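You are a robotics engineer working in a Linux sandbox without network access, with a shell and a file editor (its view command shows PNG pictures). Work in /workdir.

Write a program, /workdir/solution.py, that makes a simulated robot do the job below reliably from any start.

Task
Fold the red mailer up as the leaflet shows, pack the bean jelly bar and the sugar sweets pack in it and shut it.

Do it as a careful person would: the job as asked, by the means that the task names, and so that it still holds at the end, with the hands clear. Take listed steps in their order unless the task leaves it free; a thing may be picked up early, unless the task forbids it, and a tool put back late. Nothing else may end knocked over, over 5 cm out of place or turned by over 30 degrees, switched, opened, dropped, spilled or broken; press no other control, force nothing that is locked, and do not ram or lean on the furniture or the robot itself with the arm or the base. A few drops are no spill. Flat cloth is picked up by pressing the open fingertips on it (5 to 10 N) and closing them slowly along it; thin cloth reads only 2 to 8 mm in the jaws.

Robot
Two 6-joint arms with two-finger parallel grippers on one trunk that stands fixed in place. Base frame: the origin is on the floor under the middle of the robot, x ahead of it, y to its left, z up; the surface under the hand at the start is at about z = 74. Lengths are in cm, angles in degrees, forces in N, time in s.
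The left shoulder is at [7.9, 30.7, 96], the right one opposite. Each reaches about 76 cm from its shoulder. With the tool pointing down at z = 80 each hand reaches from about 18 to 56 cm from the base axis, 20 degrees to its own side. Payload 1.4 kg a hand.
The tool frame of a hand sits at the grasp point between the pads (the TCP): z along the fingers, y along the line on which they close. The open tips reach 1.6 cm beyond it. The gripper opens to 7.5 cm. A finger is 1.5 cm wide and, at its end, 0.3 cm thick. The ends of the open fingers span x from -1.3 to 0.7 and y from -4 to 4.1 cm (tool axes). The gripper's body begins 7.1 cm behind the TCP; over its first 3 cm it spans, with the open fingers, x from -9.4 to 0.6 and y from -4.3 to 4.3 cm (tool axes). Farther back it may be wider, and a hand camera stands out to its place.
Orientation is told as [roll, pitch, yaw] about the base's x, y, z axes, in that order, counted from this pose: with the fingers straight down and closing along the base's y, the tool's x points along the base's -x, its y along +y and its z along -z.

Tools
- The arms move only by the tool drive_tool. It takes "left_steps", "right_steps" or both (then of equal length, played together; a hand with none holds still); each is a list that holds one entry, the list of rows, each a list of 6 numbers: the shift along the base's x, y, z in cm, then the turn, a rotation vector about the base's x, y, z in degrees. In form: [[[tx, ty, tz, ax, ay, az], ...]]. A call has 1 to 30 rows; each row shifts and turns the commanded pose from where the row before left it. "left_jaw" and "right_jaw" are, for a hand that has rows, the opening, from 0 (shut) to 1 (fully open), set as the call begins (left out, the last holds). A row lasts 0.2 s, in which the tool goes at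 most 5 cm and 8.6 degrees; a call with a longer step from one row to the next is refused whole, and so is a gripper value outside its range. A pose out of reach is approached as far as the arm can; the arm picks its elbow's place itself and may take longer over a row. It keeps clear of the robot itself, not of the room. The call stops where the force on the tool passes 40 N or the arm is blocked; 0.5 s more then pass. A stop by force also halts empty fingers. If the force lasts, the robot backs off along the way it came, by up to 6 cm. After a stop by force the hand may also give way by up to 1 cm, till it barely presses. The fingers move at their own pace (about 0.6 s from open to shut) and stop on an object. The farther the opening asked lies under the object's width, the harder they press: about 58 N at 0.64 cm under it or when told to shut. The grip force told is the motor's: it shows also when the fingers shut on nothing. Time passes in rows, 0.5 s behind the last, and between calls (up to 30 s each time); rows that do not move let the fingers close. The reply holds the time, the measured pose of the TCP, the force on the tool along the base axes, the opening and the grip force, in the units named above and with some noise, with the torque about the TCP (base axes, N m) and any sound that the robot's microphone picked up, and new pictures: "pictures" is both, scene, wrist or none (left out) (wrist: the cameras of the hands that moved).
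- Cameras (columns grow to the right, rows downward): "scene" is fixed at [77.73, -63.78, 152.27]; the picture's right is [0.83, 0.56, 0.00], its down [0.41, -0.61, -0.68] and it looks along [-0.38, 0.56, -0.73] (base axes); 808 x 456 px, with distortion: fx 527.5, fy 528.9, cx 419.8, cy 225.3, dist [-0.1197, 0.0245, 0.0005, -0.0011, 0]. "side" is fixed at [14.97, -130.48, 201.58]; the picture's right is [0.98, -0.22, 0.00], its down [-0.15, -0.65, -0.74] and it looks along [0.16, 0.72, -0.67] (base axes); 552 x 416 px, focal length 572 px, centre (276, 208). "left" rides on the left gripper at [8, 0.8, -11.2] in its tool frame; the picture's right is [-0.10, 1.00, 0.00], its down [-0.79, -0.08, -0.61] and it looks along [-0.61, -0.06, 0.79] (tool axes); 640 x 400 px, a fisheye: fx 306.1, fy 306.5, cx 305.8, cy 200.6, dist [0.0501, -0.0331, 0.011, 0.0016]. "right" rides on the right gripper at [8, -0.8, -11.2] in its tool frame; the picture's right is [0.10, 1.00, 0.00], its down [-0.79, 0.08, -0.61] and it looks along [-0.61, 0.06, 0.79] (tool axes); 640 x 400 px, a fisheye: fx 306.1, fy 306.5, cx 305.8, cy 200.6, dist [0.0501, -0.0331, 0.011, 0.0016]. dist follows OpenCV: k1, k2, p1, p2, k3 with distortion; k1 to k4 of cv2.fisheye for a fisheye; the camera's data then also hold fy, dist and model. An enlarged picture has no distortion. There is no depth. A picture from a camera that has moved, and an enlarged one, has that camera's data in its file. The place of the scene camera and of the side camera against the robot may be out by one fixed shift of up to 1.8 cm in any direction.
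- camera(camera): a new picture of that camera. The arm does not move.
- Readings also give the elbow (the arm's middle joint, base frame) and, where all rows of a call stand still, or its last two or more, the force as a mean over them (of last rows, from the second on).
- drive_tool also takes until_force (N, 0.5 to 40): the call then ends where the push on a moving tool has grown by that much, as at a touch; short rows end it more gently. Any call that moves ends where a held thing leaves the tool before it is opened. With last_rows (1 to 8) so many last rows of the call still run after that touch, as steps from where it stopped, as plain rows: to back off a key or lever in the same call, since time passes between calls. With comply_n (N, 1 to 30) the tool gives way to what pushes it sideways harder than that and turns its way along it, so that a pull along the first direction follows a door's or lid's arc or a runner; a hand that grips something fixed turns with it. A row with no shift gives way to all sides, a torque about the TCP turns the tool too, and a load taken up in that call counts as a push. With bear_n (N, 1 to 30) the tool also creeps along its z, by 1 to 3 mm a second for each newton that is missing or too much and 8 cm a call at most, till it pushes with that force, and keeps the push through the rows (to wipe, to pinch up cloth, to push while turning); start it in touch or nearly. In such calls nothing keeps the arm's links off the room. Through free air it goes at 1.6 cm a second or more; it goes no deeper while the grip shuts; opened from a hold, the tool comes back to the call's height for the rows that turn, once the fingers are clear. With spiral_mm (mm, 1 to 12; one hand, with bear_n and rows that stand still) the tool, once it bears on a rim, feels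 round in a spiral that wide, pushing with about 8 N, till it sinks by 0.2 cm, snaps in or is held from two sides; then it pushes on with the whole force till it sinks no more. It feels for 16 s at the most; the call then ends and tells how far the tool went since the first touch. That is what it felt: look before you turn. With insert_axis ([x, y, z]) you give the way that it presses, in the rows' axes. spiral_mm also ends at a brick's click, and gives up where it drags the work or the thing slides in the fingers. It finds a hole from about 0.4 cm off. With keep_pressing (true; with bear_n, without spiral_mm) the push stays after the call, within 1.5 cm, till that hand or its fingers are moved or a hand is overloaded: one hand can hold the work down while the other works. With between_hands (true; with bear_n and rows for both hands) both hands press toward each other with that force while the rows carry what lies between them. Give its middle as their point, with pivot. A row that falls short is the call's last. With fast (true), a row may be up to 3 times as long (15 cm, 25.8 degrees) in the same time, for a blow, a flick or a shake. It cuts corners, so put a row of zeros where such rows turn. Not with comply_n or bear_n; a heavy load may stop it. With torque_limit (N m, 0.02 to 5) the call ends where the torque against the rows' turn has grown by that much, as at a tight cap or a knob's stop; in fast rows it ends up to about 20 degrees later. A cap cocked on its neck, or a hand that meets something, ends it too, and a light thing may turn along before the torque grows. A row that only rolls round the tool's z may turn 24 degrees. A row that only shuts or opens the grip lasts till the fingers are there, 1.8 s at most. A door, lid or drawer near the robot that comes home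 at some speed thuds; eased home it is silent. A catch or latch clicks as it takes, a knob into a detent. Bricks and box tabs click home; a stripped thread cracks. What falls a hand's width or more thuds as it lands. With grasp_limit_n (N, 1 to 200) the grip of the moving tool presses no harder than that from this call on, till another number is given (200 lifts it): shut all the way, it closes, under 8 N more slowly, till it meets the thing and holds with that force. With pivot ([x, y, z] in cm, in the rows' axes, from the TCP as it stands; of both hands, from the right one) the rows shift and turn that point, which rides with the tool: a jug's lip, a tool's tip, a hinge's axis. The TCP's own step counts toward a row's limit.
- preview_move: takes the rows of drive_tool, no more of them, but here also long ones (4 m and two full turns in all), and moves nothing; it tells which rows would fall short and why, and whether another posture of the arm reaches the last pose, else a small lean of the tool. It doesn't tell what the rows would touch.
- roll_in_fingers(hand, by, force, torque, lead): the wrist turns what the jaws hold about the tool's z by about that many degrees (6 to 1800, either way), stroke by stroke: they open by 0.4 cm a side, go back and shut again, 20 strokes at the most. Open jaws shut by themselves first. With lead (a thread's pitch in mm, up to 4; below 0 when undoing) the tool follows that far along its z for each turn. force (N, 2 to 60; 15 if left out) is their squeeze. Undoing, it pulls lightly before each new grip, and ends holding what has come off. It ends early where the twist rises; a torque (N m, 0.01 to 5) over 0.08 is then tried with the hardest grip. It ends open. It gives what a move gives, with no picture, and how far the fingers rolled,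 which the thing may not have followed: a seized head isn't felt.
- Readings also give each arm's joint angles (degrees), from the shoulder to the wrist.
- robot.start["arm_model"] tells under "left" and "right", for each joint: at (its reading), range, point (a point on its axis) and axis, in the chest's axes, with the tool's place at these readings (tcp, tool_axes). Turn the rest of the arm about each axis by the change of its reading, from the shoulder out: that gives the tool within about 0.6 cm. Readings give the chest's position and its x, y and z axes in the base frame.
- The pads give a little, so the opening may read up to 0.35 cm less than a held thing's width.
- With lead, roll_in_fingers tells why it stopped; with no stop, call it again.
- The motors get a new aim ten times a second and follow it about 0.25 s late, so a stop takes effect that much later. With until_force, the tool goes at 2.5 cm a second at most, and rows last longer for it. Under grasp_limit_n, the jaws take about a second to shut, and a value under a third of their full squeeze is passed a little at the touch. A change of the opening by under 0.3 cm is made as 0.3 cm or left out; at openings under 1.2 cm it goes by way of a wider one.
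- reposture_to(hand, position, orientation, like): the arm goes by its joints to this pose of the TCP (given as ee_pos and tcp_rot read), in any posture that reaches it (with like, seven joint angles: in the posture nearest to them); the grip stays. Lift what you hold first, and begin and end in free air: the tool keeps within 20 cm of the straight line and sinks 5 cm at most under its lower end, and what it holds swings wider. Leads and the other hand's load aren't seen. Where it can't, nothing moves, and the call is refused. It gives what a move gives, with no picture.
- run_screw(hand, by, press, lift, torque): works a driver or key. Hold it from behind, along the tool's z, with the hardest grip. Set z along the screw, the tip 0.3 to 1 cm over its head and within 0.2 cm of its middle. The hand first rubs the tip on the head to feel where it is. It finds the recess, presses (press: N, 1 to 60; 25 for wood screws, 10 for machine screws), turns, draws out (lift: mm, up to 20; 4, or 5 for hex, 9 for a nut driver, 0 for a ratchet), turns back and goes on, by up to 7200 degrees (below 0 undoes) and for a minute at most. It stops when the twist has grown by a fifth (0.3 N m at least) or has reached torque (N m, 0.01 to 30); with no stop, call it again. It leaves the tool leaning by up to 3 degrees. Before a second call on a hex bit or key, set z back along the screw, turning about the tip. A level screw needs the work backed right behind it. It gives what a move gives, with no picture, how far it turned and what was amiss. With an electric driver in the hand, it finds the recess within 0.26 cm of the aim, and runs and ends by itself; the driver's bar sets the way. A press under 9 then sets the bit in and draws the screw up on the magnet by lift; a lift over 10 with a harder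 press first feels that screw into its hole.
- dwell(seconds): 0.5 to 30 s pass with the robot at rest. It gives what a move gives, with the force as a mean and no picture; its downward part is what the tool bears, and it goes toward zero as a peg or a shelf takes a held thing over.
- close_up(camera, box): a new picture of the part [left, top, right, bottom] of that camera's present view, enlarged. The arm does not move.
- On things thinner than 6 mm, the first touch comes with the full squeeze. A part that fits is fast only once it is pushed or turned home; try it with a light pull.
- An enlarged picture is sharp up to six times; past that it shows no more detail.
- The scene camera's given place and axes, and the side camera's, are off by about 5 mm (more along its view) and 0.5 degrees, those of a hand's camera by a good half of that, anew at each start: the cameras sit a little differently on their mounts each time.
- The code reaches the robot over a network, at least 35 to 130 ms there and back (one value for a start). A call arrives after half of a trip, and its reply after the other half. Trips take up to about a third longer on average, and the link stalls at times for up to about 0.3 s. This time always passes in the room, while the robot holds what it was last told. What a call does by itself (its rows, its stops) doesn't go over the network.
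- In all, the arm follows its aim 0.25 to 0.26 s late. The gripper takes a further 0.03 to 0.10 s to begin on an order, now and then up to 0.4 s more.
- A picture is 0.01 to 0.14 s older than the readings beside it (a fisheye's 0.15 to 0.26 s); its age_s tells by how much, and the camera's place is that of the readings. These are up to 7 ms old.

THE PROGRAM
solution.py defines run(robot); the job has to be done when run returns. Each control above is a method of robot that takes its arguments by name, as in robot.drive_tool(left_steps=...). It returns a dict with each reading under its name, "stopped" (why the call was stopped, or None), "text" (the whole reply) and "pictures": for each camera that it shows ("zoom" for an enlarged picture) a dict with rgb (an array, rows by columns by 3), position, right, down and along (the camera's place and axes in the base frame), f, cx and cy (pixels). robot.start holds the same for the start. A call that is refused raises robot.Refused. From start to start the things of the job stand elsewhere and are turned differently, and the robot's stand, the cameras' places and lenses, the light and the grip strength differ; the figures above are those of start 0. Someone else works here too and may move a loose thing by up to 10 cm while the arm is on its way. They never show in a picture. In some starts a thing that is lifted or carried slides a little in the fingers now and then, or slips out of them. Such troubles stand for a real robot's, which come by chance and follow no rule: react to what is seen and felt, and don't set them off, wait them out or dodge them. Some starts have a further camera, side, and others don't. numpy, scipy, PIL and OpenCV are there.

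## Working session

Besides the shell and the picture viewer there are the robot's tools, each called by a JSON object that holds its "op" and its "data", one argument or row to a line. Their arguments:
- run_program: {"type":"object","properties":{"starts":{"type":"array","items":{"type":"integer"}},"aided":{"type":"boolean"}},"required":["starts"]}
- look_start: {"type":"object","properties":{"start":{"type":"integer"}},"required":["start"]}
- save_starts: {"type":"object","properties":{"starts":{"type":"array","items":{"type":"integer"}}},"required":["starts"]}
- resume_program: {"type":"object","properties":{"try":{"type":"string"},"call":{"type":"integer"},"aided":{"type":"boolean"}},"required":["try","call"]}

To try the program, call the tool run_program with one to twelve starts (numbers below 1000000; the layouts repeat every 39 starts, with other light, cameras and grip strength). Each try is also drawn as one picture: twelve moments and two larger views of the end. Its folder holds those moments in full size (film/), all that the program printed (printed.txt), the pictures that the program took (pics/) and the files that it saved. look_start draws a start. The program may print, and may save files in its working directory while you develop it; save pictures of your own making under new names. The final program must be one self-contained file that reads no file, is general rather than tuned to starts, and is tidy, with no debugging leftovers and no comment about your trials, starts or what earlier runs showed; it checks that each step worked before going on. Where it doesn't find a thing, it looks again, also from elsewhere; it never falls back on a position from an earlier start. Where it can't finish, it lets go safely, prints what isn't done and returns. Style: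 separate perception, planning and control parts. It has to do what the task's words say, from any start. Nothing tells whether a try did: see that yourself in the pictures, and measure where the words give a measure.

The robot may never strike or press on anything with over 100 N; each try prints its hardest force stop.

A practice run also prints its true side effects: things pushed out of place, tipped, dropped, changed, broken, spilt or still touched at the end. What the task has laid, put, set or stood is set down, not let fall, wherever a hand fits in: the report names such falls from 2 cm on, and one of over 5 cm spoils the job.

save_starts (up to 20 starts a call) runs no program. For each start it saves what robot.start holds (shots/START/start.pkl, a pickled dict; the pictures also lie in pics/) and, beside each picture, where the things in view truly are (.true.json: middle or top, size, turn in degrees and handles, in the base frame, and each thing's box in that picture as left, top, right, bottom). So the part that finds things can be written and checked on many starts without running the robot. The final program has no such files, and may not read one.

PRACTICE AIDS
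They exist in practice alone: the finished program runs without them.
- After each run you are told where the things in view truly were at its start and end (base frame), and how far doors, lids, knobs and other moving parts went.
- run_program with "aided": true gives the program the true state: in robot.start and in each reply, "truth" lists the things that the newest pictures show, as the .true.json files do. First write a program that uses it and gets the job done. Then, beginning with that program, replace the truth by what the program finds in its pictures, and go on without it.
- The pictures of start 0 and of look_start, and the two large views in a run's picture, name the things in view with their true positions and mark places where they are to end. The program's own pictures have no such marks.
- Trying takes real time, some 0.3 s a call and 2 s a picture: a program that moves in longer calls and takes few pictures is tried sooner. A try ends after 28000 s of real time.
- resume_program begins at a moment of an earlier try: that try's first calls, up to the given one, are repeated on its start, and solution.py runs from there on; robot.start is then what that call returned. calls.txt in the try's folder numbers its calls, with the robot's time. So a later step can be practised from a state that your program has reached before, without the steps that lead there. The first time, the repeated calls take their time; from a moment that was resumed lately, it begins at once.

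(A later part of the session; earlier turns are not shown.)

```bash
cd /workdir; cat dev/e_track.py dev/g_hands.py
```

```text
# ----------------------------------------------------------------------------
# Perception: one estimate holds the errors of the arms and cameras and the
# state of the mailer, and is fitted to the card's edges in the pictures
# ----------------------------------------------------------------------------
ARM_DOUBT = np.r_[[4.0] * 6, [1.5] * 3, [0.6] * 2, [0.3] * 3, [0.25] * 3]
FIXED_DOUBT = np.r_[[0.5] * 3, [1.0] * 3]
TUNE_AT = {"left": slice(0, 17), "right": slice(17, 34), "scene": slice(34, 40), "side": slice(40, 46)}
TUNES = 46
STATES = TUNES + 6 + len(HINGES)
HINGE_AT = {name: TUNES + 6 + k for k, name in enumerate(HINGES)}
SHAKE = np.r_[[0.2] * 3, [0.1] * 3]
NAMES = list(PANELS)


def lineage(name):
    return [] if name == "floor" else lineage(PANELS[name].parent) + [name]


def edge_marks(spacing=0.6):
    """Points along the cut edges and creases: panel number, place, outward normal."""
    marks = []
    for k, panel in enumerate(PANELS.values()):
        for a, b in zip(panel.outline, np.roll(panel.outline, -1, 0)):
            count = max(1, int(round(np.linalg.norm(b - a) / spacing)))
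            t = unit(b - a)
            marks += [[k, *(a + (b - a) * (i + 0.5) / count), t[1], -t[0]] for i in range(count)]
    marks = np.array(marks)
    level = np.zeros((len(marks), 1))
    return marks[:, 0].astype(int), np.hstack([marks[:, 1:3], level + CARD / 2]), np.hstack([marks[:, 3:], level])


MARK_PANEL, MARK_POINT, MARK_NORMAL = edge_marks()
CARRIED_BY = np.array([[hinge in lineage(name) for hinge in HINGES] for name in NAMES])


def sample(image, pixels):
    """Values of an image at a two-dimensional array of pixels."""
    pixels = pixels.astype(np.float32)
    return cv2.remap(image, pixels[..., 0], pixels[..., 1], cv2.INTER_LINEAR, borderMode=cv2.BORDER_REPLICATE)


class View(Picture):
    """A picture with the readings of its moment and the measures that edges are found in."""

    def __init__(self, camera, data, reply):
        super().__init__(data)
        self.camera = camera
        self.joints = {side: read_joints(reply, side) for side in SIDES}
        self.gaps = {side: reply[side + "_finger_gap"] for side in SIDES}
        if camera in SIDES:
            self.mount = inverse(read_pose(reply, camera)) @ self.pose
        smooth = cv2.GaussianBlur(self.rgb.astype(np.float32), (0, 0), 0.7)
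        red, green = smooth[..., 0], smooth[..., 1]
        self.redness = (red - green) / (red + green + 12.0)
        self.shade = np.log(smooth + 8.0)


class Estimate:
    def __init__(self):
        self.tune = np.zeros(TUNES)
        self.pose = np.eye(4)
        self.angles = dict.fromkeys(HINGES, 0.0)
        self.cov = np.diag(np.r_[ARM_DOUBT, ARM_DOUBT, FIXED_DOUBT, FIXED_DOUBT, np.full(STATES - TUNES, 0.01)] ** 2)

    # -- the arms and cameras as they truly stand
    def footing(self, side, tune):
        t = tune[TUNE_AT[side]]
        return frame(None, t[6:9]) @ turn_about(vec(35.0, 0.0, 74.0), vec(t[9], t[10], 0.0))

    def tool(self, side, joints, tune=None):
        tune = self.tune if tune is None else tune
        return self.footing(side, tune) @ forward(side, joints + tune[TUNE_AT[side]][:6])[0]

    def joints_for(self, side, tool):
        """The joint readings at which the tool truly has this pose, and their slack."""
        q, slack = backward(side, inverse(self.footing(side, self.tune)) @ tool)
        q = q - self.tune[TUNE_AT[side]][:6]
        return q, min(slack, backward(side, forward(side, q)[0])[1], q[2] - FOREARM_BEND - 10.0)

    def eye(self, view, tune=None):
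        tune = self.tune if tune is None else tune
        t = tune[TUNE_AT[view.camera]][-6:]
        given = view.mount if view.camera in SIDES else view.pose
        pose = frame(rotvec(t[:3]) @ given[:3, :3], given[:3, 3] + t[3:])
        return self.tool(view.camera, view.joints[view.camera], tune) @ pose if view.camera in SIDES else pose

    def screening_balls(self, view):
        balls = []
        for side in SIDES:
            own = robot_balls(side, self.tool(side, view.joints[side]), view.gaps[side])
            balls.append(own[:HAND.stop - 5] if side == view.camera else own)
        return np.vstack(balls)

    # -- the mailer
    def frames(self, **changes):
        return panel_frames(self.pose, {**self.angles, **changes})

    def loosen(self, shift=0.0, yaw=0.0, lift=0.0, **hinges):
        """Admit that the mailer may have moved by so much since it was last seen."""
        extra = np.zeros(STATES)
        extra[TUNES:TUNES + 6] = shift, shift, lift, 4.0 * lift, 4.0 * lift, yaw
        for name, doubt in hinges.items():
            extra[HINGE_AT[name]] = doubt
        self.cov = self.cov + np.diag(extra ** 2)

    def moved(self, step):
        """Pose and hinge angles after a step of the state."""
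        pose = frame(rotvec(step[TUNES + 3:TUNES + 6]) @ self.pose[:3, :3], self.pose[:3, 3] + step[TUNES:TUNES + 3])
        return pose, {name: angle + step[HINGE_AT[name]] for name, angle in self.angles.items()}

    def eye_twists(self, view, tune):
        """Turn (radians) and shift of a camera for a unit of each of its errors."""
        eye = self.eye(view, tune)
        twists = np.zeros((6, TUNES))
        for k in range(TUNES)[TUNE_AT[view.camera]]:
            D = (self.eye(view, tune + 0.01 * np.eye(TUNES)[k]) @ inverse(eye) - np.eye(4)) / 0.01
            twists[:, k] = D[2, 1], D[0, 2], D[1, 0], *D[:3, 3]
        return twists

    def fit(self, views, rounds=9):
        """Fit the state to the card's edges in some views; returns for each (edges expected, edges matched)."""
        size = STATES + 6 * len(views)
        prior = np.zeros((size, size))
        prior[:STATES, :STATES] = np.linalg.inv(self.cov)
        prior[STATES:, STATES:] = np.diag(np.tile(SHAKE, len(views)) ** -2.0)
        spread = np.linalg.inv(prior)
        twists = [self.eye_twists(view, self.tune) for view in views]
        screens = [self.screening_balls(view) for view in views]
        x = np.zeros(size)
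        for turn in range(rounds):
            pose, angles = self.moved(x)
            frames = panel_frames(pose, angles)
            rows, offsets, widths, owners = [], [], [], []
            for k, view in enumerate(views):
                own = slice(STATES + 6 * k, STATES + 6 * k + 6)
                eye = self.eye(view, self.tune + x[:TUNES])
                eye = frame(rotvec(x[own][:3]) @ eye[:3, :3], eye[:3, 3] + x[own][3:])
                edges = Edges(view, eye, frames, screens[k])
                J = np.zeros((len(edges.points), size))
                J[:, :TUNES] = -edges.wrench @ twists[k]
                J[:, TUNES:STATES] = edges.mailer_slopes(frames)
                J[:, own] = -edges.slopes_about(eye[:3, 3])
                doubt = np.sqrt(np.sum((J @ spread) * J, axis=1))
                width = np.clip(2.5 * doubt, 3.0, 60.0) * 0.62 ** turn + 2.5
                rows.append(J), widths.append(width), offsets.append(edges.search(width))
                owners.append(np.full(len(J), k))
            J, offset, width, owner = (np.concatenate(part) for part in (rows, offsets, widths, owners))
            found = np.isfinite(offset)
            offset = np.nan_to_num(offset)
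            step = np.zeros(size)
            for _ in range(6):
                weight = found / (1 + ((offset - J @ step) / (0.3 * width)) ** 2) ** 2 / (0.4 * width) ** 2
                information = prior + J.T @ (J * weight[:, None])
                step = np.linalg.solve(information, J.T @ (weight * offset) - prior @ x)
            x += step
        matched = found & (np.abs(offset - J @ step) < 1.3)
        self.pose, self.angles = self.moved(x)
        self.tune = self.tune + x[:TUNES]
        self.cov = np.linalg.inv(information)[:STATES, :STATES]
        return [(int(np.sum(owner == k)), int(np.sum(matched & (owner == k)))) for k in range(len(views))]


class Edges:
    """The card's edges that a camera should see, for one state of the mailer."""

    def __init__(self, view, eye, frames, screens):
        self.view = view
        stack = np.array([frames[name] for name in NAMES])[MARK_PANEL]
        middle = np.einsum("nij,nj->ni", stack[:, :3, :3], MARK_POINT) + stack[:, :3, 3]
        outward = np.einsum("nij,nj->ni", stack[:, :3, :3], MARK_NORMAL)
        face, origin = stack[:, :3, 2], eye[:3, 3]
        reach = np.linalg.norm(middle - origin, axis=1)
        rays = (middle - origin) / reach[:, None]
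        across = np.cross(rays, np.cross(outward, face))
        across /= np.linalg.norm(across, axis=1)[:, None] + 1e-9
        across *= np.sign(np.sum(across * outward, axis=1))[:, None]
        points = middle + face * (CARD / 2 * np.sign(np.sum(across * face, axis=1)))[:, None]
        pixels = view.project(points, eye)
        keep = ((pixels > 5).all(1) & (pixels < [view.width - 6, view.height - 6]).all(1)
                & (rays @ eye[:3, 2] > 0.3))
        keep[keep] = ~hidden_by_robot(origin, rays[keep], reach[keep], screens, 0.3)
        index = np.flatnonzero(keep)
        probe = np.maximum(4.0 * reach[index] / view.focal[0], 0.45)[:, None] * across[index]
        inner = middle[index] - 0.1 * outward[index] - origin
        outer = points[index] + probe - origin
        both = np.vstack([inner, outer])
        first, depth = cast_on_card(origin, both / np.linalg.norm(both, axis=1)[:, None], frames)
        seen = first[:len(index)] == MARK_PANEL[index]
        index = index[seen & (first[len(index):] < 0)]
        self.panel, self.points, self.pixels = MARK_PANEL[index], points[index], pixels[index]
        slope = np.stack([view.project(self.points + 0.01 * axis, eye) - self.pixels for axis in np.eye(3)], 2) / 0.01
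        along = np.einsum("nij,nj->ni", slope, np.cross(outward, face)[index])
        normal = np.column_stack([along[:, 1], -along[:, 0]]) / (np.linalg.norm(along, axis=1)[:, None] + 1e-9)
        self.normal = normal * np.sign(np.einsum("ni,nij,nj->n", normal, slope, across[index]))[:, None]
        push = np.einsum("ni,nij->nj", self.normal, slope)
        self.wrench = np.hstack([np.cross(self.points, push), push])

    def slopes_about(self, centre):
        """Pixels that each edge moves for a degree about each axis through a point, and for a cm along it."""
        push = self.wrench[:, 3:]
        return np.hstack([np.radians(np.cross(self.points - centre, push)), push])

    def mailer_slopes(self, frames):
        whole = self.slopes_about(frames["floor"][:3, 3])
        columns = [whole[:, 3:], whole[:, :3]]
        for k, name in enumerate(HINGES):
            axis, point = frames[name][:3, :3] @ PANELS[name].axis, apply(frames[name], PANELS[name].point)
            turn = np.radians(self.wrench @ np.r_[axis, np.cross(point, axis)])
            columns.append((turn * CARRIED_BY[self.panel, k])[:, None])
        return np.hstack(columns)

    def search(self, width):
        """How far along its normal each edge lies in the picture (nan: not found)."""
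        if not len(width):
            return np.zeros(0)
        half = np.ceil(width.max()) + 3.0
        s = np.arange(-half, half + 0.1, 0.5)
        lines = self.pixels[:, None] + s[None, :, None] * self.normal[:, None]
        red, shade = sample(self.view.redness, lines), sample(self.view.shade, lines)
        inside, outside = red[:, :-12], red[:, 12:]
        brighter = shade[:, 12:, 1] - shade[:, :-12, 1]
        likely = (inside > 0.25) & (inside - outside > 0.17) & (brighter > 0.1)
        steep = shade[:, 7:-5, 1] - shade[:, 5:-7, 1] + red[:, 5:-7] - red[:, 7:-5]
        s = s[6:-6]
        score = steep * likely * np.exp(-0.5 * (s / width[:, None]) ** 2) * (np.abs(s) <= width[:, None])
        best = np.clip(score.argmax(1), 1, len(s) - 2)
        rows = np.arange(len(best))
        a, b, c = (steep[rows, best + k] for k in (-1, 0, 1))
        fine = np.clip(0.25 * (a - c) / np.minimum(a - 2 * b + c, -1e-6), -0.25, 0.25)
        return np.where(score.max(1) > 0.03, s[best] + fine, np.nan)


# ----------------------------------------------------------------------------
# Control: moves to true poses, with a lead for the force to push with and for the joints' friction
# ----------------------------------------------------------------------------
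JOINT_FRICTION = vec(0.2, 0.65, 0.3, 0.35, 0.35, 0.3)


class Hands:
    def __init__(self, robot, estimate):
        self.robot, self.estimate, self.reply = robot, estimate, robot.start
        self.sent, self.rest, self.lead, self.slip = {}, {}, {}, {}
        self.clicks = 0
        for side in SIDES:
            self.anchor(side)

    def anchor(self, side):
        self.sent[side] = read_pose(self.reply, side)
        self.rest[side] = backward(side, self.sent[side])[0]
        self.lead[side], self.slip[side] = np.zeros(6), np.zeros(6)

    def joints(self, side):
        return backward(side, read_pose(self.reply, side))[0]

    def pose(self, side):
        return self.estimate.tool(side, self.joints(side))

    def aim(self, side):
        return self.estimate.tool(side, self.rest[side])

    def gap(self, side):
        return self.reply[side + "_finger_gap"]

    def balls(self, side):
        return robot_balls(side, self.pose(side), self.gap(side))

    def pushing(self, side, point=TIP):
        """The force that a point of the tool pushes with, reckoned from how far the joints trail their aim."""
        q = self.joints(side)
        trail = backward(side, self.sent[side])[0] - q - self.slip[side]
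        per_newton = np.column_stack([joint_lead(side, q, axis, point) for axis in np.eye(3)])
        return np.linalg.lstsq(per_newton / JOINT_FRICTION[:, None], trail / JOINT_FRICTION, rcond=None)[0]

    def move(self, routes, step=1.0, jaws=None, by_joints=False, hold=0, **options):
        """Move each hand through its goals, all in step; returns why it was stopped, or None."""
        routes = {side: route if isinstance(route, list) else [route] for side, route in routes.items()}
        states = {side: [(self.rest[side], self.lead[side], self.slip[side])] for side in routes}
        for leg in zip(*routes.values()):
            ways = {side: self.way(side, states[side][-1], goal, by_joints) for side, goal in zip(routes, leg)}
            count = max(self.rows_needed(side, way, step) for side, way in ways.items())
            for side, way in ways.items():
                for k in range(count):
                    q, lead = way((k + 1) / count)
                    before, _, slip = states[side][-1]
                    states[side].append((q, lead, np.clip(slip + 2.0 * (q - before), -JOINT_FRICTION, JOINT_FRICTION)))
        return self.send({side: rows[1:] + rows[-1:] * hold for side, rows in states.items()}, jaws or {}, options)

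    def way(self, side, state, goal, by_joints):
        q0, lead0, _ = state
        q1 = self.estimate.joints_for(side, goal.pose)[0]
        lead1 = joint_lead(side, q1, goal.force, goal.point, goal.moment)
        start = self.estimate.tool(side, q0)

        def at(s):
            q = q0 + (q1 - q0) * s if by_joints else self.estimate.joints_for(side, blend(start, goal.pose, s))[0]
            return q, lead0 + (lead1 - lead0) * s
        return at

    @staticmethod
    def rows_needed(side, way, step):
        poses = [forward(side, sum(way(s)))[0] for s in np.linspace(0, 1, 7)]
        rows = np.array([row_between(a, b) for a, b in zip(poses, poses[1:])])
        turn = min(6.5, 4.0 * step)
        need = max(np.linalg.norm(rows[:, :3], axis=1).max() / step, np.linalg.norm(rows[:, 3:], axis=1).max() / turn)
        return max(1, int(np.ceil(6 * need - 0.01)))

    def send(self, states, jaws, options):
        poses = {side: [forward(side, sum(state))[0] for state in rows] for side, rows in states.items()}
        total = len(next(iter(states.values())))
        for begin in range(0, total, 30):
            end = min(begin + 30, total)
            call = dict(options)
            for side in states:
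                chain = [self.sent[side]] + poses[side][begin:end]
                call[side + "_steps"] = [[row_between(a, b).tolist() for a, b in zip(chain, chain[1:])]]
                if side in jaws:
                    call[side + "_jaw"] = float(np.clip(jaws[side] / OPENING, 0.0, 1.0))
                self.sent[side] = chain[-1]
                self.rest[side], self.lead[side], self.slip[side] = states[side][end - 1]
            self.reply = self.robot.drive_tool(**call)
            self.clicks += "click" in self.reply["text"]
            trouble = self.reply["stopped"] or ("out of reach" in self.reply["text"] and "out of reach")
            if trouble:
                for side in states:
                    self.anchor(side)
                if self.reply["stopped"] and len(states) == 1:
                    self.bear_again(OTHER[next(iter(states))])
                return trouble
        return None

    def bear_again(self, side):
        """A stop takes the lead off the resting hand too; give it back."""
        rest, lead, slip = self.rest[side], self.lead[side], self.slip[side]
        self.anchor(side)
        if np.any(lead):
            start = self.rest[side]
            self.send({side: [(start + (rest - start) * s, lead * s, slip * s) for s in np.linspace(0.2, 1.0, 5)]}, {}, {})

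    def behind(self, side, goal):
        """The newtons that a push lacks, told by how far its point trails the goal."""
        way, q = unit(goal.force), self.joints(side)
        eased = forward(side, q + joint_lead(side, q, way, goal.point))[0]
        give = way @ (apply(eased, goal.point) - apply(forward(side, q)[0], goal.point))
        return float(way @ (apply(goal.pose, goal.point) - apply(self.pose(side), goal.point)) / give)

    def push(self, side, route, spare, extra=0.0, step=1.0):
        """Push through goals one at a time, mending the planned force by up to some newtons as the card answers."""
        for goal in route:
            extra = float(np.clip(extra, -np.linalg.norm(goal.force), spare))
            trouble = self.move({side: goal.giving(goal.force + extra * unit(goal.force))}, step)
            if trouble:
                return None
            extra += 0.6 * self.behind(side, goal)
        return extra

    def travel(self, side, goal, gap=None, obstacles=()):
        """Go through free air to a goal, round whatever is in the way."""
        gap = self.gap(side) if gap is None else gap
        room = Room(self.estimate, side, max(gap, self.gap(side)), self.balls(OTHER[side]), obstacles)
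        return self.move({side: room.way(self.aim(side), goal)}, step=4.0, by_joints=True, jaws={side: gap})

    def wait(self, sides, rows=2, jaws=None, **options):
        states = {side: [(self.rest[side], self.lead[side], self.slip[side])] * rows for side in sides}
        return self.send(states, jaws or {}, options)

    def grip(self, side, opening, force=200):
        return self.wait([side], 3, {side: opening}, grasp_limit_n=force)

    def settle(self, *sides, tries=2):
        """Take out what friction or a load has left of the way."""
        for _ in range(tries):
            off = [side for side in sides
                   if np.linalg.norm(apply(self.pose(side), TIP) - apply(self.aim(side), TIP)) > 0.15]
            if not off:
                return
            for side in off:
                self.slip[side] = self.slip[side] + np.clip(self.rest[side] - self.joints(side), -1.0, 1.0)
            self.wait(off)


def row_between(a, b):
    return np.r_[b[:3, 3] - a[:3, 3], turn_of(b[:3, :3] @ a[:3, :3].T)]
```

```bash
cd /workdir; cat dev/f_plan.py
```

```text
# ----------------------------------------------------------------------------
# Planning: the hands' routes for each fold. They are written for the right
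# hand in the mailer's frame and mirrored for the left one. Moments are in N cm.
# ----------------------------------------------------------------------------
TABLE = 74.0
WANTED_ROOM = 2.5
OPENING = 7.5
GRASP = vec(0.0, 0.0, 0.0)
BALL, BALL_RADIUS = vec(0.0, 0.0, 1.15), 0.45
NOTHING = (0.0, 0.0, 0.0)
FRONTWARD = (0.0, -1.0, 0.0)
SPRING_BACK = 21.0
CREASE_SET = (0.0, 20.0, 34.0, 100.0, 170.0), (0.0, 5.0, 14.0, 54.0, 90.0)
YIELD = {"front": 44.0, "back": 44.0, "lid": 40.0, "tuck": 38.0, "side": 22.0, "rim": 12.0, "wing": 13.0, "ear": 12.0}
OTHER = {"left": "right", "right": "left"}
TAG = {"left": "L", "right": "R"}


class Goal:
    """A true pose of the tool, and the force and moment that a point of the tool is to give there."""

    def __init__(self, pose, force=NOTHING, point=TIP, moment=NOTHING):
        self.pose, self.point = pose, point
        self.force, self.moment = np.asarray(force, float), np.asarray(moment, float)

    def shifted(self, shift):
        return Goal(frame(None, shift) @ self.pose, point=self.point)

    def drawn_back(self, distance):
        return self.shifted(-distance * self.pose[:3, 2])

    def giving(self, force=NOTHING, moment=NOTHING, point=None):
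        return Goal(self.pose, force, self.point if point is None else point, moment)


class Stage:
    """The frame of the mailer or of one of its panels, with x towards one hand's own side."""

    def __init__(self, pose, side):
        self.sign = -MIRROR[side]
        self.axes, self.origin = pose[:3, :3] * [self.sign, 1.0, 1.0], pose[:3, 3]

    def goal(self, place, along, camera, point=TIP, force=NOTHING):
        """The goal that brings a point of the tool to a place, with its fingers and its camera in given directions."""
        R = tool_axes(self.axes @ along, self.axes @ camera)
        point = point * [1.0, self.sign, 1.0]
        return Goal(frame(R, self.origin + self.axes @ place - R @ point), self.axes @ force, point)


def parked(side):
    m = MIRROR[side]
    return Goal(frame(rotvec(-20.0 * m * EZ) @ TOOL_DOWN, vec(30.0, 32.0 * m, 97.0)))


class Room:
    """What one arm has to keep clear of: the table, the mailer, other things, the trunk and the other arm."""

    def __init__(self, estimate, side, gap, other, obstacles):
        self.side, self.gap, self.other, self.obstacles = side, gap, other, obstacles
        self.estimate, self.frames = estimate, estimate.frames()

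    def at(self, tool):
        balls = robot_balls(self.side, tool, self.gap)
        return min(card_gap(balls, self.frames, PANELS), trunk_gap(balls), ball_gap(balls, self.other),
                   np.min(balls[:, 2] - balls[:, 3]) - TABLE, self.estimate.joints_for(self.side, tool)[1] / 2 + 1.0,
                   *(box_gap(balls, low, high) for low, high in self.obstacles))

    def shortfall(self, poses, worst):
        """By how much a way along joint paths comes nearer to things than is wanted, or than its ends are."""
        q = [backward(self.side, pose)[0] for pose in poses]
        path = [forward(self.side, a + (b - a) * s)[0] for a, b in zip(q, q[1:])
                for s in np.linspace(0, 1, 3 + int(np.abs(b - a).max() / 5))]
        ends = [(self.at(pose), pose[:3, 3]) for pose in (poses[0], poses[-1])]
        short = 0.0
        for tool in path:
            wanted = min(WANTED_ROOM, *(room + 0.25 * np.linalg.norm(tool[:3, 3] - p) for room, p in ends))
            short = max(short, wanted - self.at(tool))
            if short >= worst:
                break
        return short

    def way(self, start, goal):
        random = np.random.default_rng(0)
        best, least = [], self.shortfall([start, goal.pose], np.inf)
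        for attempt in range(150):
            if least < 0.2 + 0.005 * attempt:
                break
            shares = [random.uniform(0.2, 0.8)] if attempt % 3 == 0 else random.uniform((0, 0.6), (0.4, 1))
            vias = []
            for share in shares:
                via = blend(blend(start, goal.pose, share), parked(self.side).pose, random.uniform(0, 1) ** 2)
                shift = random.normal((0.0, MIRROR[self.side], 1.5), 1.0) * (1.5 + attempt / 40)
                vias.append(frame(None, shift) @ via)
            short = self.shortfall([start, *vias, goal.pose], least)
            if short < least:
                best, least = vias, short
        return [Goal(via) for via in best] + [goal]


def lid_down_pose(pose, angle):
    """The mailer's pose when its floor is turned up by an angle about the back crease."""
    back = PANELS["back"]
    return pose @ turn_about(back.point, -back.axis * angle)


def hold_on_back_wall(pose, side):
    return Stage(pose, side).goal((4.0, 12.0, CARD), (-0.8, -0.68, -1.0), (1.0, -0.14, 0.0))


def hold_on_floor(pose, side):
    return Stage(pose, side).goal((4.15, -0.8, CARD), (-0.15, 0.42, -1.0), (-0.36, -0.93, 0.0))


class Flap:
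    """A flap that is taken up by its free edge with the outer pad of the open hand."""

    def __init__(self, stage, hinge, outward, length, strength, camera, gap=OPENING):
        self.stage, self.hinge, self.outward, self.camera = stage, vec(*hinge), outward, camera
        self.length, self.load, self.gap = length, strength / length, gap

    def goal(self, angle, lean, depth=0.0, inward=0.0, upward=0.0, short=0.0):
        """The pad on the edge with its tip a depth below it, or the tip on the face once the flap is steep."""
        along = -sind(lean) * self.outward - cosd(lean) * EZ
        radial = cosd(angle) * self.outward + sind(angle) * EZ
        place = self.hinge + self.length * radial + depth * (along if angle + lean < 90 else -radial)
        pad = TIP + EY * self.gap / 2 * np.sign(np.cross(along, self.camera) @ self.outward)
        return self.stage.goal(place + short * self.outward, along, self.camera, pad,
                               upward * EZ - inward * self.outward)

    def bent(self, angle, rest):
        return self.load * np.clip((angle - rest) / SPRING_BACK, 0.0, 1.0) + 0.3

    def pushed(self, angle, lean, depth, across, along):
        """A goal with forces across the flap and along it towards its crease."""
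        return self.goal(angle, lean, depth, along * cosd(angle) + across * sind(angle),
                         across * cosd(angle) - along * sind(angle))

    def friction_lift(self, squeeze, top=36.0, lean=8.0):
        """Press on the table, slide against the flat edge and take it up, pushing along the card all the way."""
        route = [self.goal(0, lean, 0, 0, -6, 1.2), self.goal(0, lean, 0, 2, -6), self.goal(0, lean, 0, squeeze + 1, -5)]
        for a in np.linspace(0.0, top, 8):
            route.append(self.pushed(a, lean, 0, self.bent(a, 0.0), squeeze * np.interp(a, (30.0, 60.0), (1.0, 0.5))))
        return route

    def scoop(self, rest, top):
        """Set the tip under a raised edge and push the flap up to an angle."""
        depth = float(np.clip(self.length * sind(rest) - 0.2, 0.0, 1.8))

        def lean(a):
            return np.interp(a, (25.0, 70.0), (15.0, 45.0))
        route = [self.goal(rest, lean(rest), depth, short=3.0), self.goal(rest, lean(rest), depth)]
        for a in np.linspace(rest, top, 2 + int((top - rest) / 9))[1:]:
            slope = max(lean(a), 90.0 - a) if a + lean(a) < 90 else 90.0 - a
            push = self.bent(a, rest) * self.length / (self.length - depth)
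            route.append(self.goal(a, lean(a), np.interp(a, (35.0, 55.0), (depth, 1.8)), push * cosd(slope) + 1.0 * (a < 45),
                                   push * sind(slope)))
        return route


def floor_flap(pose, side):
    return Flap(Stage(pose, side), (2.6, HALF_DEPTH, 0.0), -EY, HALF_DEPTH + LID_Y, YIELD["back"], -EX)


def side_flap(pose, side):
    return Flap(Stage(pose, side), (HALF_WIDTH, -1.0, 0.0), EX, INNER_END - HALF_WIDTH, YIELD["side"], FRONTWARD, 3.6)


def inner_flap(pose, side, rise=0.0):
    return Flap(Stage(pose, side), (RIM_X, -1.0, rise), EX, INNER_END - RIM_X, YIELD["side"], FRONTWARD)


def turn_over(pose, side, rest):
    """Take the raised inner wall right over the outer one. Pushing level bends the first of the two creases."""
    route = [inner_flap(pose, side).goal(rest, 8, 1.0, short=short) for short in (2.5, 0.0)]
    for a in np.linspace(rest, 172.0, 16)[1:]:
        flap = inner_flap(pose, side, np.interp(a, (rest, rest + 20.0, 90.0, 130.0), (0.0, 1.3, 1.3, 0.4)))
        depth = np.interp(a, (60.0, 110.0), (1.0, 2.6))
        across = flap.bent(a, rest) * np.interp(a, (75.0, 110.0), (1.0, 1.5))
        along = min(7.0, across * np.tan(np.radians(max(95.0 - a, 0.0))))
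        route.append(flap.pushed(a, np.interp(a, (60.0, 120.0), (8.0, 45.0)), depth, across, along))
    return route


def outer_flap(pose, side):
    return Flap(Stage(pose, side), (HALF_WIDTH, -1.0, 0.0), EX, 6.6, YIELD["side"], FRONTWARD)


def front_grip(frames, side):
    return Stage(frames["front"], side).goal((3.2, -10.9, CARD / 2), EY, EX, GRASP)


def front_swing(pose, side, floor, front, loaded=True):
    """The grip on the front wall, with the floor at an angle on the back crease and the front crease bent."""
    frames = panel_frames(lid_down_pose(pose, floor), {"front": front})
    goal = front_grip(frames, side)
    foot = apply(inverse(goal.pose) @ pose, PANELS["back"].point)
    bearing = YIELD["front"] / (2 * HALF_DEPTH * cosd(floor)) if loaded else 0.0
    return goal.giving(-bearing * EZ, point=foot)


def set_after(angle):
    """The angle that a crease springs back to from a bend."""
    return float(np.interp(angle, *CREASE_SET))


def strain(angle, rest):
    """The share of its yield moment that a crease gives at an angle."""
    bend = max(float(np.interp(rest, *CREASE_SET[::-1])), rest + 20.0)
    return float(np.clip((angle - rest) / (bend - rest), 0.0, 1.0))


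def seen_from(side, angles):
    """Hinge angles as the right hand's plans name them."""
    swap = {"L": "R", "R": "L"} if side == "left" else {}
    return {name[:-1] + swap.get(name[-1], name[-1]): angle for name, angle in angles.items()}


def attitude(keys, at):
    """Directions of the fingers and of the camera between keys of (value, lean in x, lean in y, camera's bearing)."""
    keys = np.array(keys, float)
    x, y, bearing = (np.interp(at, keys[:, 0], keys[:, k]) for k in (1, 2, 3))
    return vec(x, y, -1.0), vec(sind(bearing), -cosd(bearing), 0.0)


class Push:
    """The shut fingertips take a flap round its crease, pressing on a spot of its outer face."""

    def __init__(self, hinge, spot, strength, keys, touched=None):
        self.hinge, self.spot, self.keys, self.touched = hinge, vec(*spot, 0.0), keys, touched or hinge
        panel = PANELS[hinge]
        self.force = strength / np.linalg.norm(np.cross(self.spot - panel.point, panel.axis))

    def goal(self, pose, side, angles, angle, load=0.0):
        flap = panel_frames(np.eye(4), {**seen_from(side, angles), self.hinge: angle})[self.touched]
        along, camera = attitude(self.keys, angle)
        overhang = np.tan(np.arcsin(np.clip(-unit(along) @ flap[:3, 2], 0.0, 0.7)))
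        place = apply(flap, self.spot - (BALL_RADIUS + 2.3 * overhang) * EZ)
        return Stage(pose, side).goal(place, along, camera, BALL, load * self.force * flap[:3, 2])


EAR_PUSH = {
    "front": Push("front_earR", (14.9, -9.8), YIELD["ear"],
                  [(-15, -0.1, 0.35, -62), (70, -0.7, 0.31, -48), (156, -1.04, -0.05, -55)]),
    "back": Push("back_earR", (14.9, 9.8), YIELD["ear"],
                 [(-15, -0.9, -0.07, -33), (70, -1.0, 0.1, -62), (156, -1.0, 0.65, -80)])}


def ear_grip(pose, side, wall, angle, ear):
    """A grip on the upper corner of an ear, by which its wall is drawn upright."""
    back = 1.0 if wall == "back" else -1.0
    frames = panel_frames(np.eye(4), {wall: angle, wall + "_earR": ear})
    lean = (42.0 if wall == "back" else 17.0) - back * (92.0 - angle)
    place = apply(frames[wall + "_earR"], (15.2, 10.5 * back, CARD / 2))
    return Stage(pose, side).goal(place, (0.0, sind(lean), -cosd(lean)), FRONTWARD, vec(-0.3, 0.0, 0.6))


NUDGE = {
    "back": Push("back", (12.8, 17.0), 14.0, [(40, -0.9, -0.07, -33), (100, -0.9, 0.1, -45)], "wingR"),
    "front": Push("front", (9.0, -11.6), 16.0, [(40, -0.5, 0.35, 90), (100, -0.5, 0.2, 90)])}


def roll_up(pose, side, outer, bend=None, force=NOTHING):
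    """One fingertip on the outer wall; with a bend, the other one on the inner wall: the goal and the opening."""
    rim = min(0.95 * (bend or 0.0), 80.0)
    frames = panel_frames(np.eye(4), {"outerR": outer, "rimR": rim, "innerR": (bend or 0.0) - rim})
    spot = apply(frames["outerR"], (HALF_WIDTH + np.interp(bend or 0.0, (85.0, 125.0), (5.1, 2.8)), -1.0, 0.0))
    span = OPENING * unit(EX - EZ)
    if bend:
        span = spot - apply(frames["innerR"], (INNER_X + 4.0, -1.0, 0.0))
    elif outer < 45.0:
        spot = apply(frames["outerR"], (RIM_X + 0.2, -1.0, 0.0)) - 1.4 * unit(EX + EZ)
    if span[2] > 0.0 or (bend or 0.0) > 150.0:
        span[2] = min(span[2], 0.0) * (bend < 170.0)
    gap = float(np.linalg.norm(span))
    along = vec(span[2], 0.45 * gap, -span[0])
    return Stage(pose, side).goal(spot, along, FRONTWARD, TIP - EY * gap / 2, force), gap


def roll_over(pose, side, outer, rim, inner, reach, lean, force=NOTHING, gap=None, y=-1.0):
    """One fingertip turns the inner wall over while the other finger backs the outer wall: the goal and the opening."""
    frames = panel_frames(np.eye(4), {"outerR": outer, "rimR": rim, "innerR": inner})
    spot = apply(frames["innerR"], (INNER_X + reach, y, 0.0))
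    if gap is None:
        gap = HALF_WIDTH + CARD / 2 - spot[0]
    thickness = np.interp(outer + rim + inner, (150.0, 200.0), (0.3, 0.0))
    corner = 0.5 * np.interp(outer + rim + inner, (100.0, 150.0, 210.0, 260.0), (0.0, 1.0, 1.0, 0.0))
    point = TIP + vec(corner, gap / 2 + thickness, 0.0)
    return Stage(pose, side).goal(spot, (-sind(lean), 0.55, -cosd(lean)), FRONTWARD, point, force), gap


def hold_at_ears(pose, side, out=0.0):
    """The fingertips on the floor with the ends of both ears between them."""
    return Stage(pose, side).goal((EAR_X + out, 0.5, CARD), (0.0, 0.62, -1.0), FRONTWARD, TIP + 0.5 * EX)


def straddle(pose, side, z, gap, down=0.0, y=-0.3):
    """The fingers on both sides of a side wall, the outer one along its face, with their tips at a height."""
    place = (HALF_WIDTH + CARD / 2 - gap / 2, y, z)
    return Stage(pose, side).goal(place, (0.0, 0.55, -1.0), FRONTWARD, TIP + 0.5 * EX, -down * EZ)


def under_side(pose, side, x, z, force=NOTHING):
    """The outer fingertip at a place under the side flap, the hand leaning far out."""
    return Stage(pose, side).goal((x, -1.0, z), (-1.15, 0.15, -1.0), FRONTWARD, TIP - EY * OPENING / 2, force)


def raise_side(pose, side, outer, load):
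    flap = panel_frames(np.eye(4), {"outerR": outer, "rimR": 28.0})
    x, _, z = apply(flap["innerR"], (INNER_X + 1.4, 0.0, 0.0))
    return under_side(pose, side, x, z, 2.8 * load * flap["outerR"][:3, 2])


def tuck_grip(frames, side):
    return Stage(frames["tuck"], side).goal((3.0, TUCK_END - 2.0, CARD / 2), (-0.6, -1.0, 0.0), EX, GRASP)


WING_PUSH = Push("wingR", (13.7, 19.6), YIELD["wing"],
                 [(-15, -2.0, -0.05, -47), (80, -1.5, 0.3, -27), (168, -0.3, 1.67, -41)])
TUCK_PUSH = Push("tuck", (1.0, TUCK_Y + 3.5), YIELD["tuck"], [(30, -0.25, 0.4, 35), (108, -0.37, 1.2, 70)])


def item_grip(pose, side, lean=0.15):
    """Across an item, whose frame lies under its middle with x along it."""
    return Stage(pose, side).goal((0.0, 0.0, 0.45), (-lean, 0.0, -1.0), EX)


def tuck_swing(pose, side, angles, angle, load):
    """The grip on the tuck flap as it is bent, bearing down through the upright lid."""
    frames = panel_frames(pose, {**angles, "lid": 2.0, "tuck": angle})
    goal = tuck_grip(frames, side)
    crease = apply(inverse(goal.pose) @ frames["tuck"], (0.0, TUCK_Y, CARD / 2))
    moment = load * YIELD["tuck"]
    return goal.giving(pose[:3, :3] @ vec(0.0, moment / 13.0, -10.0), moment * pose[:3, 0], crease)
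```

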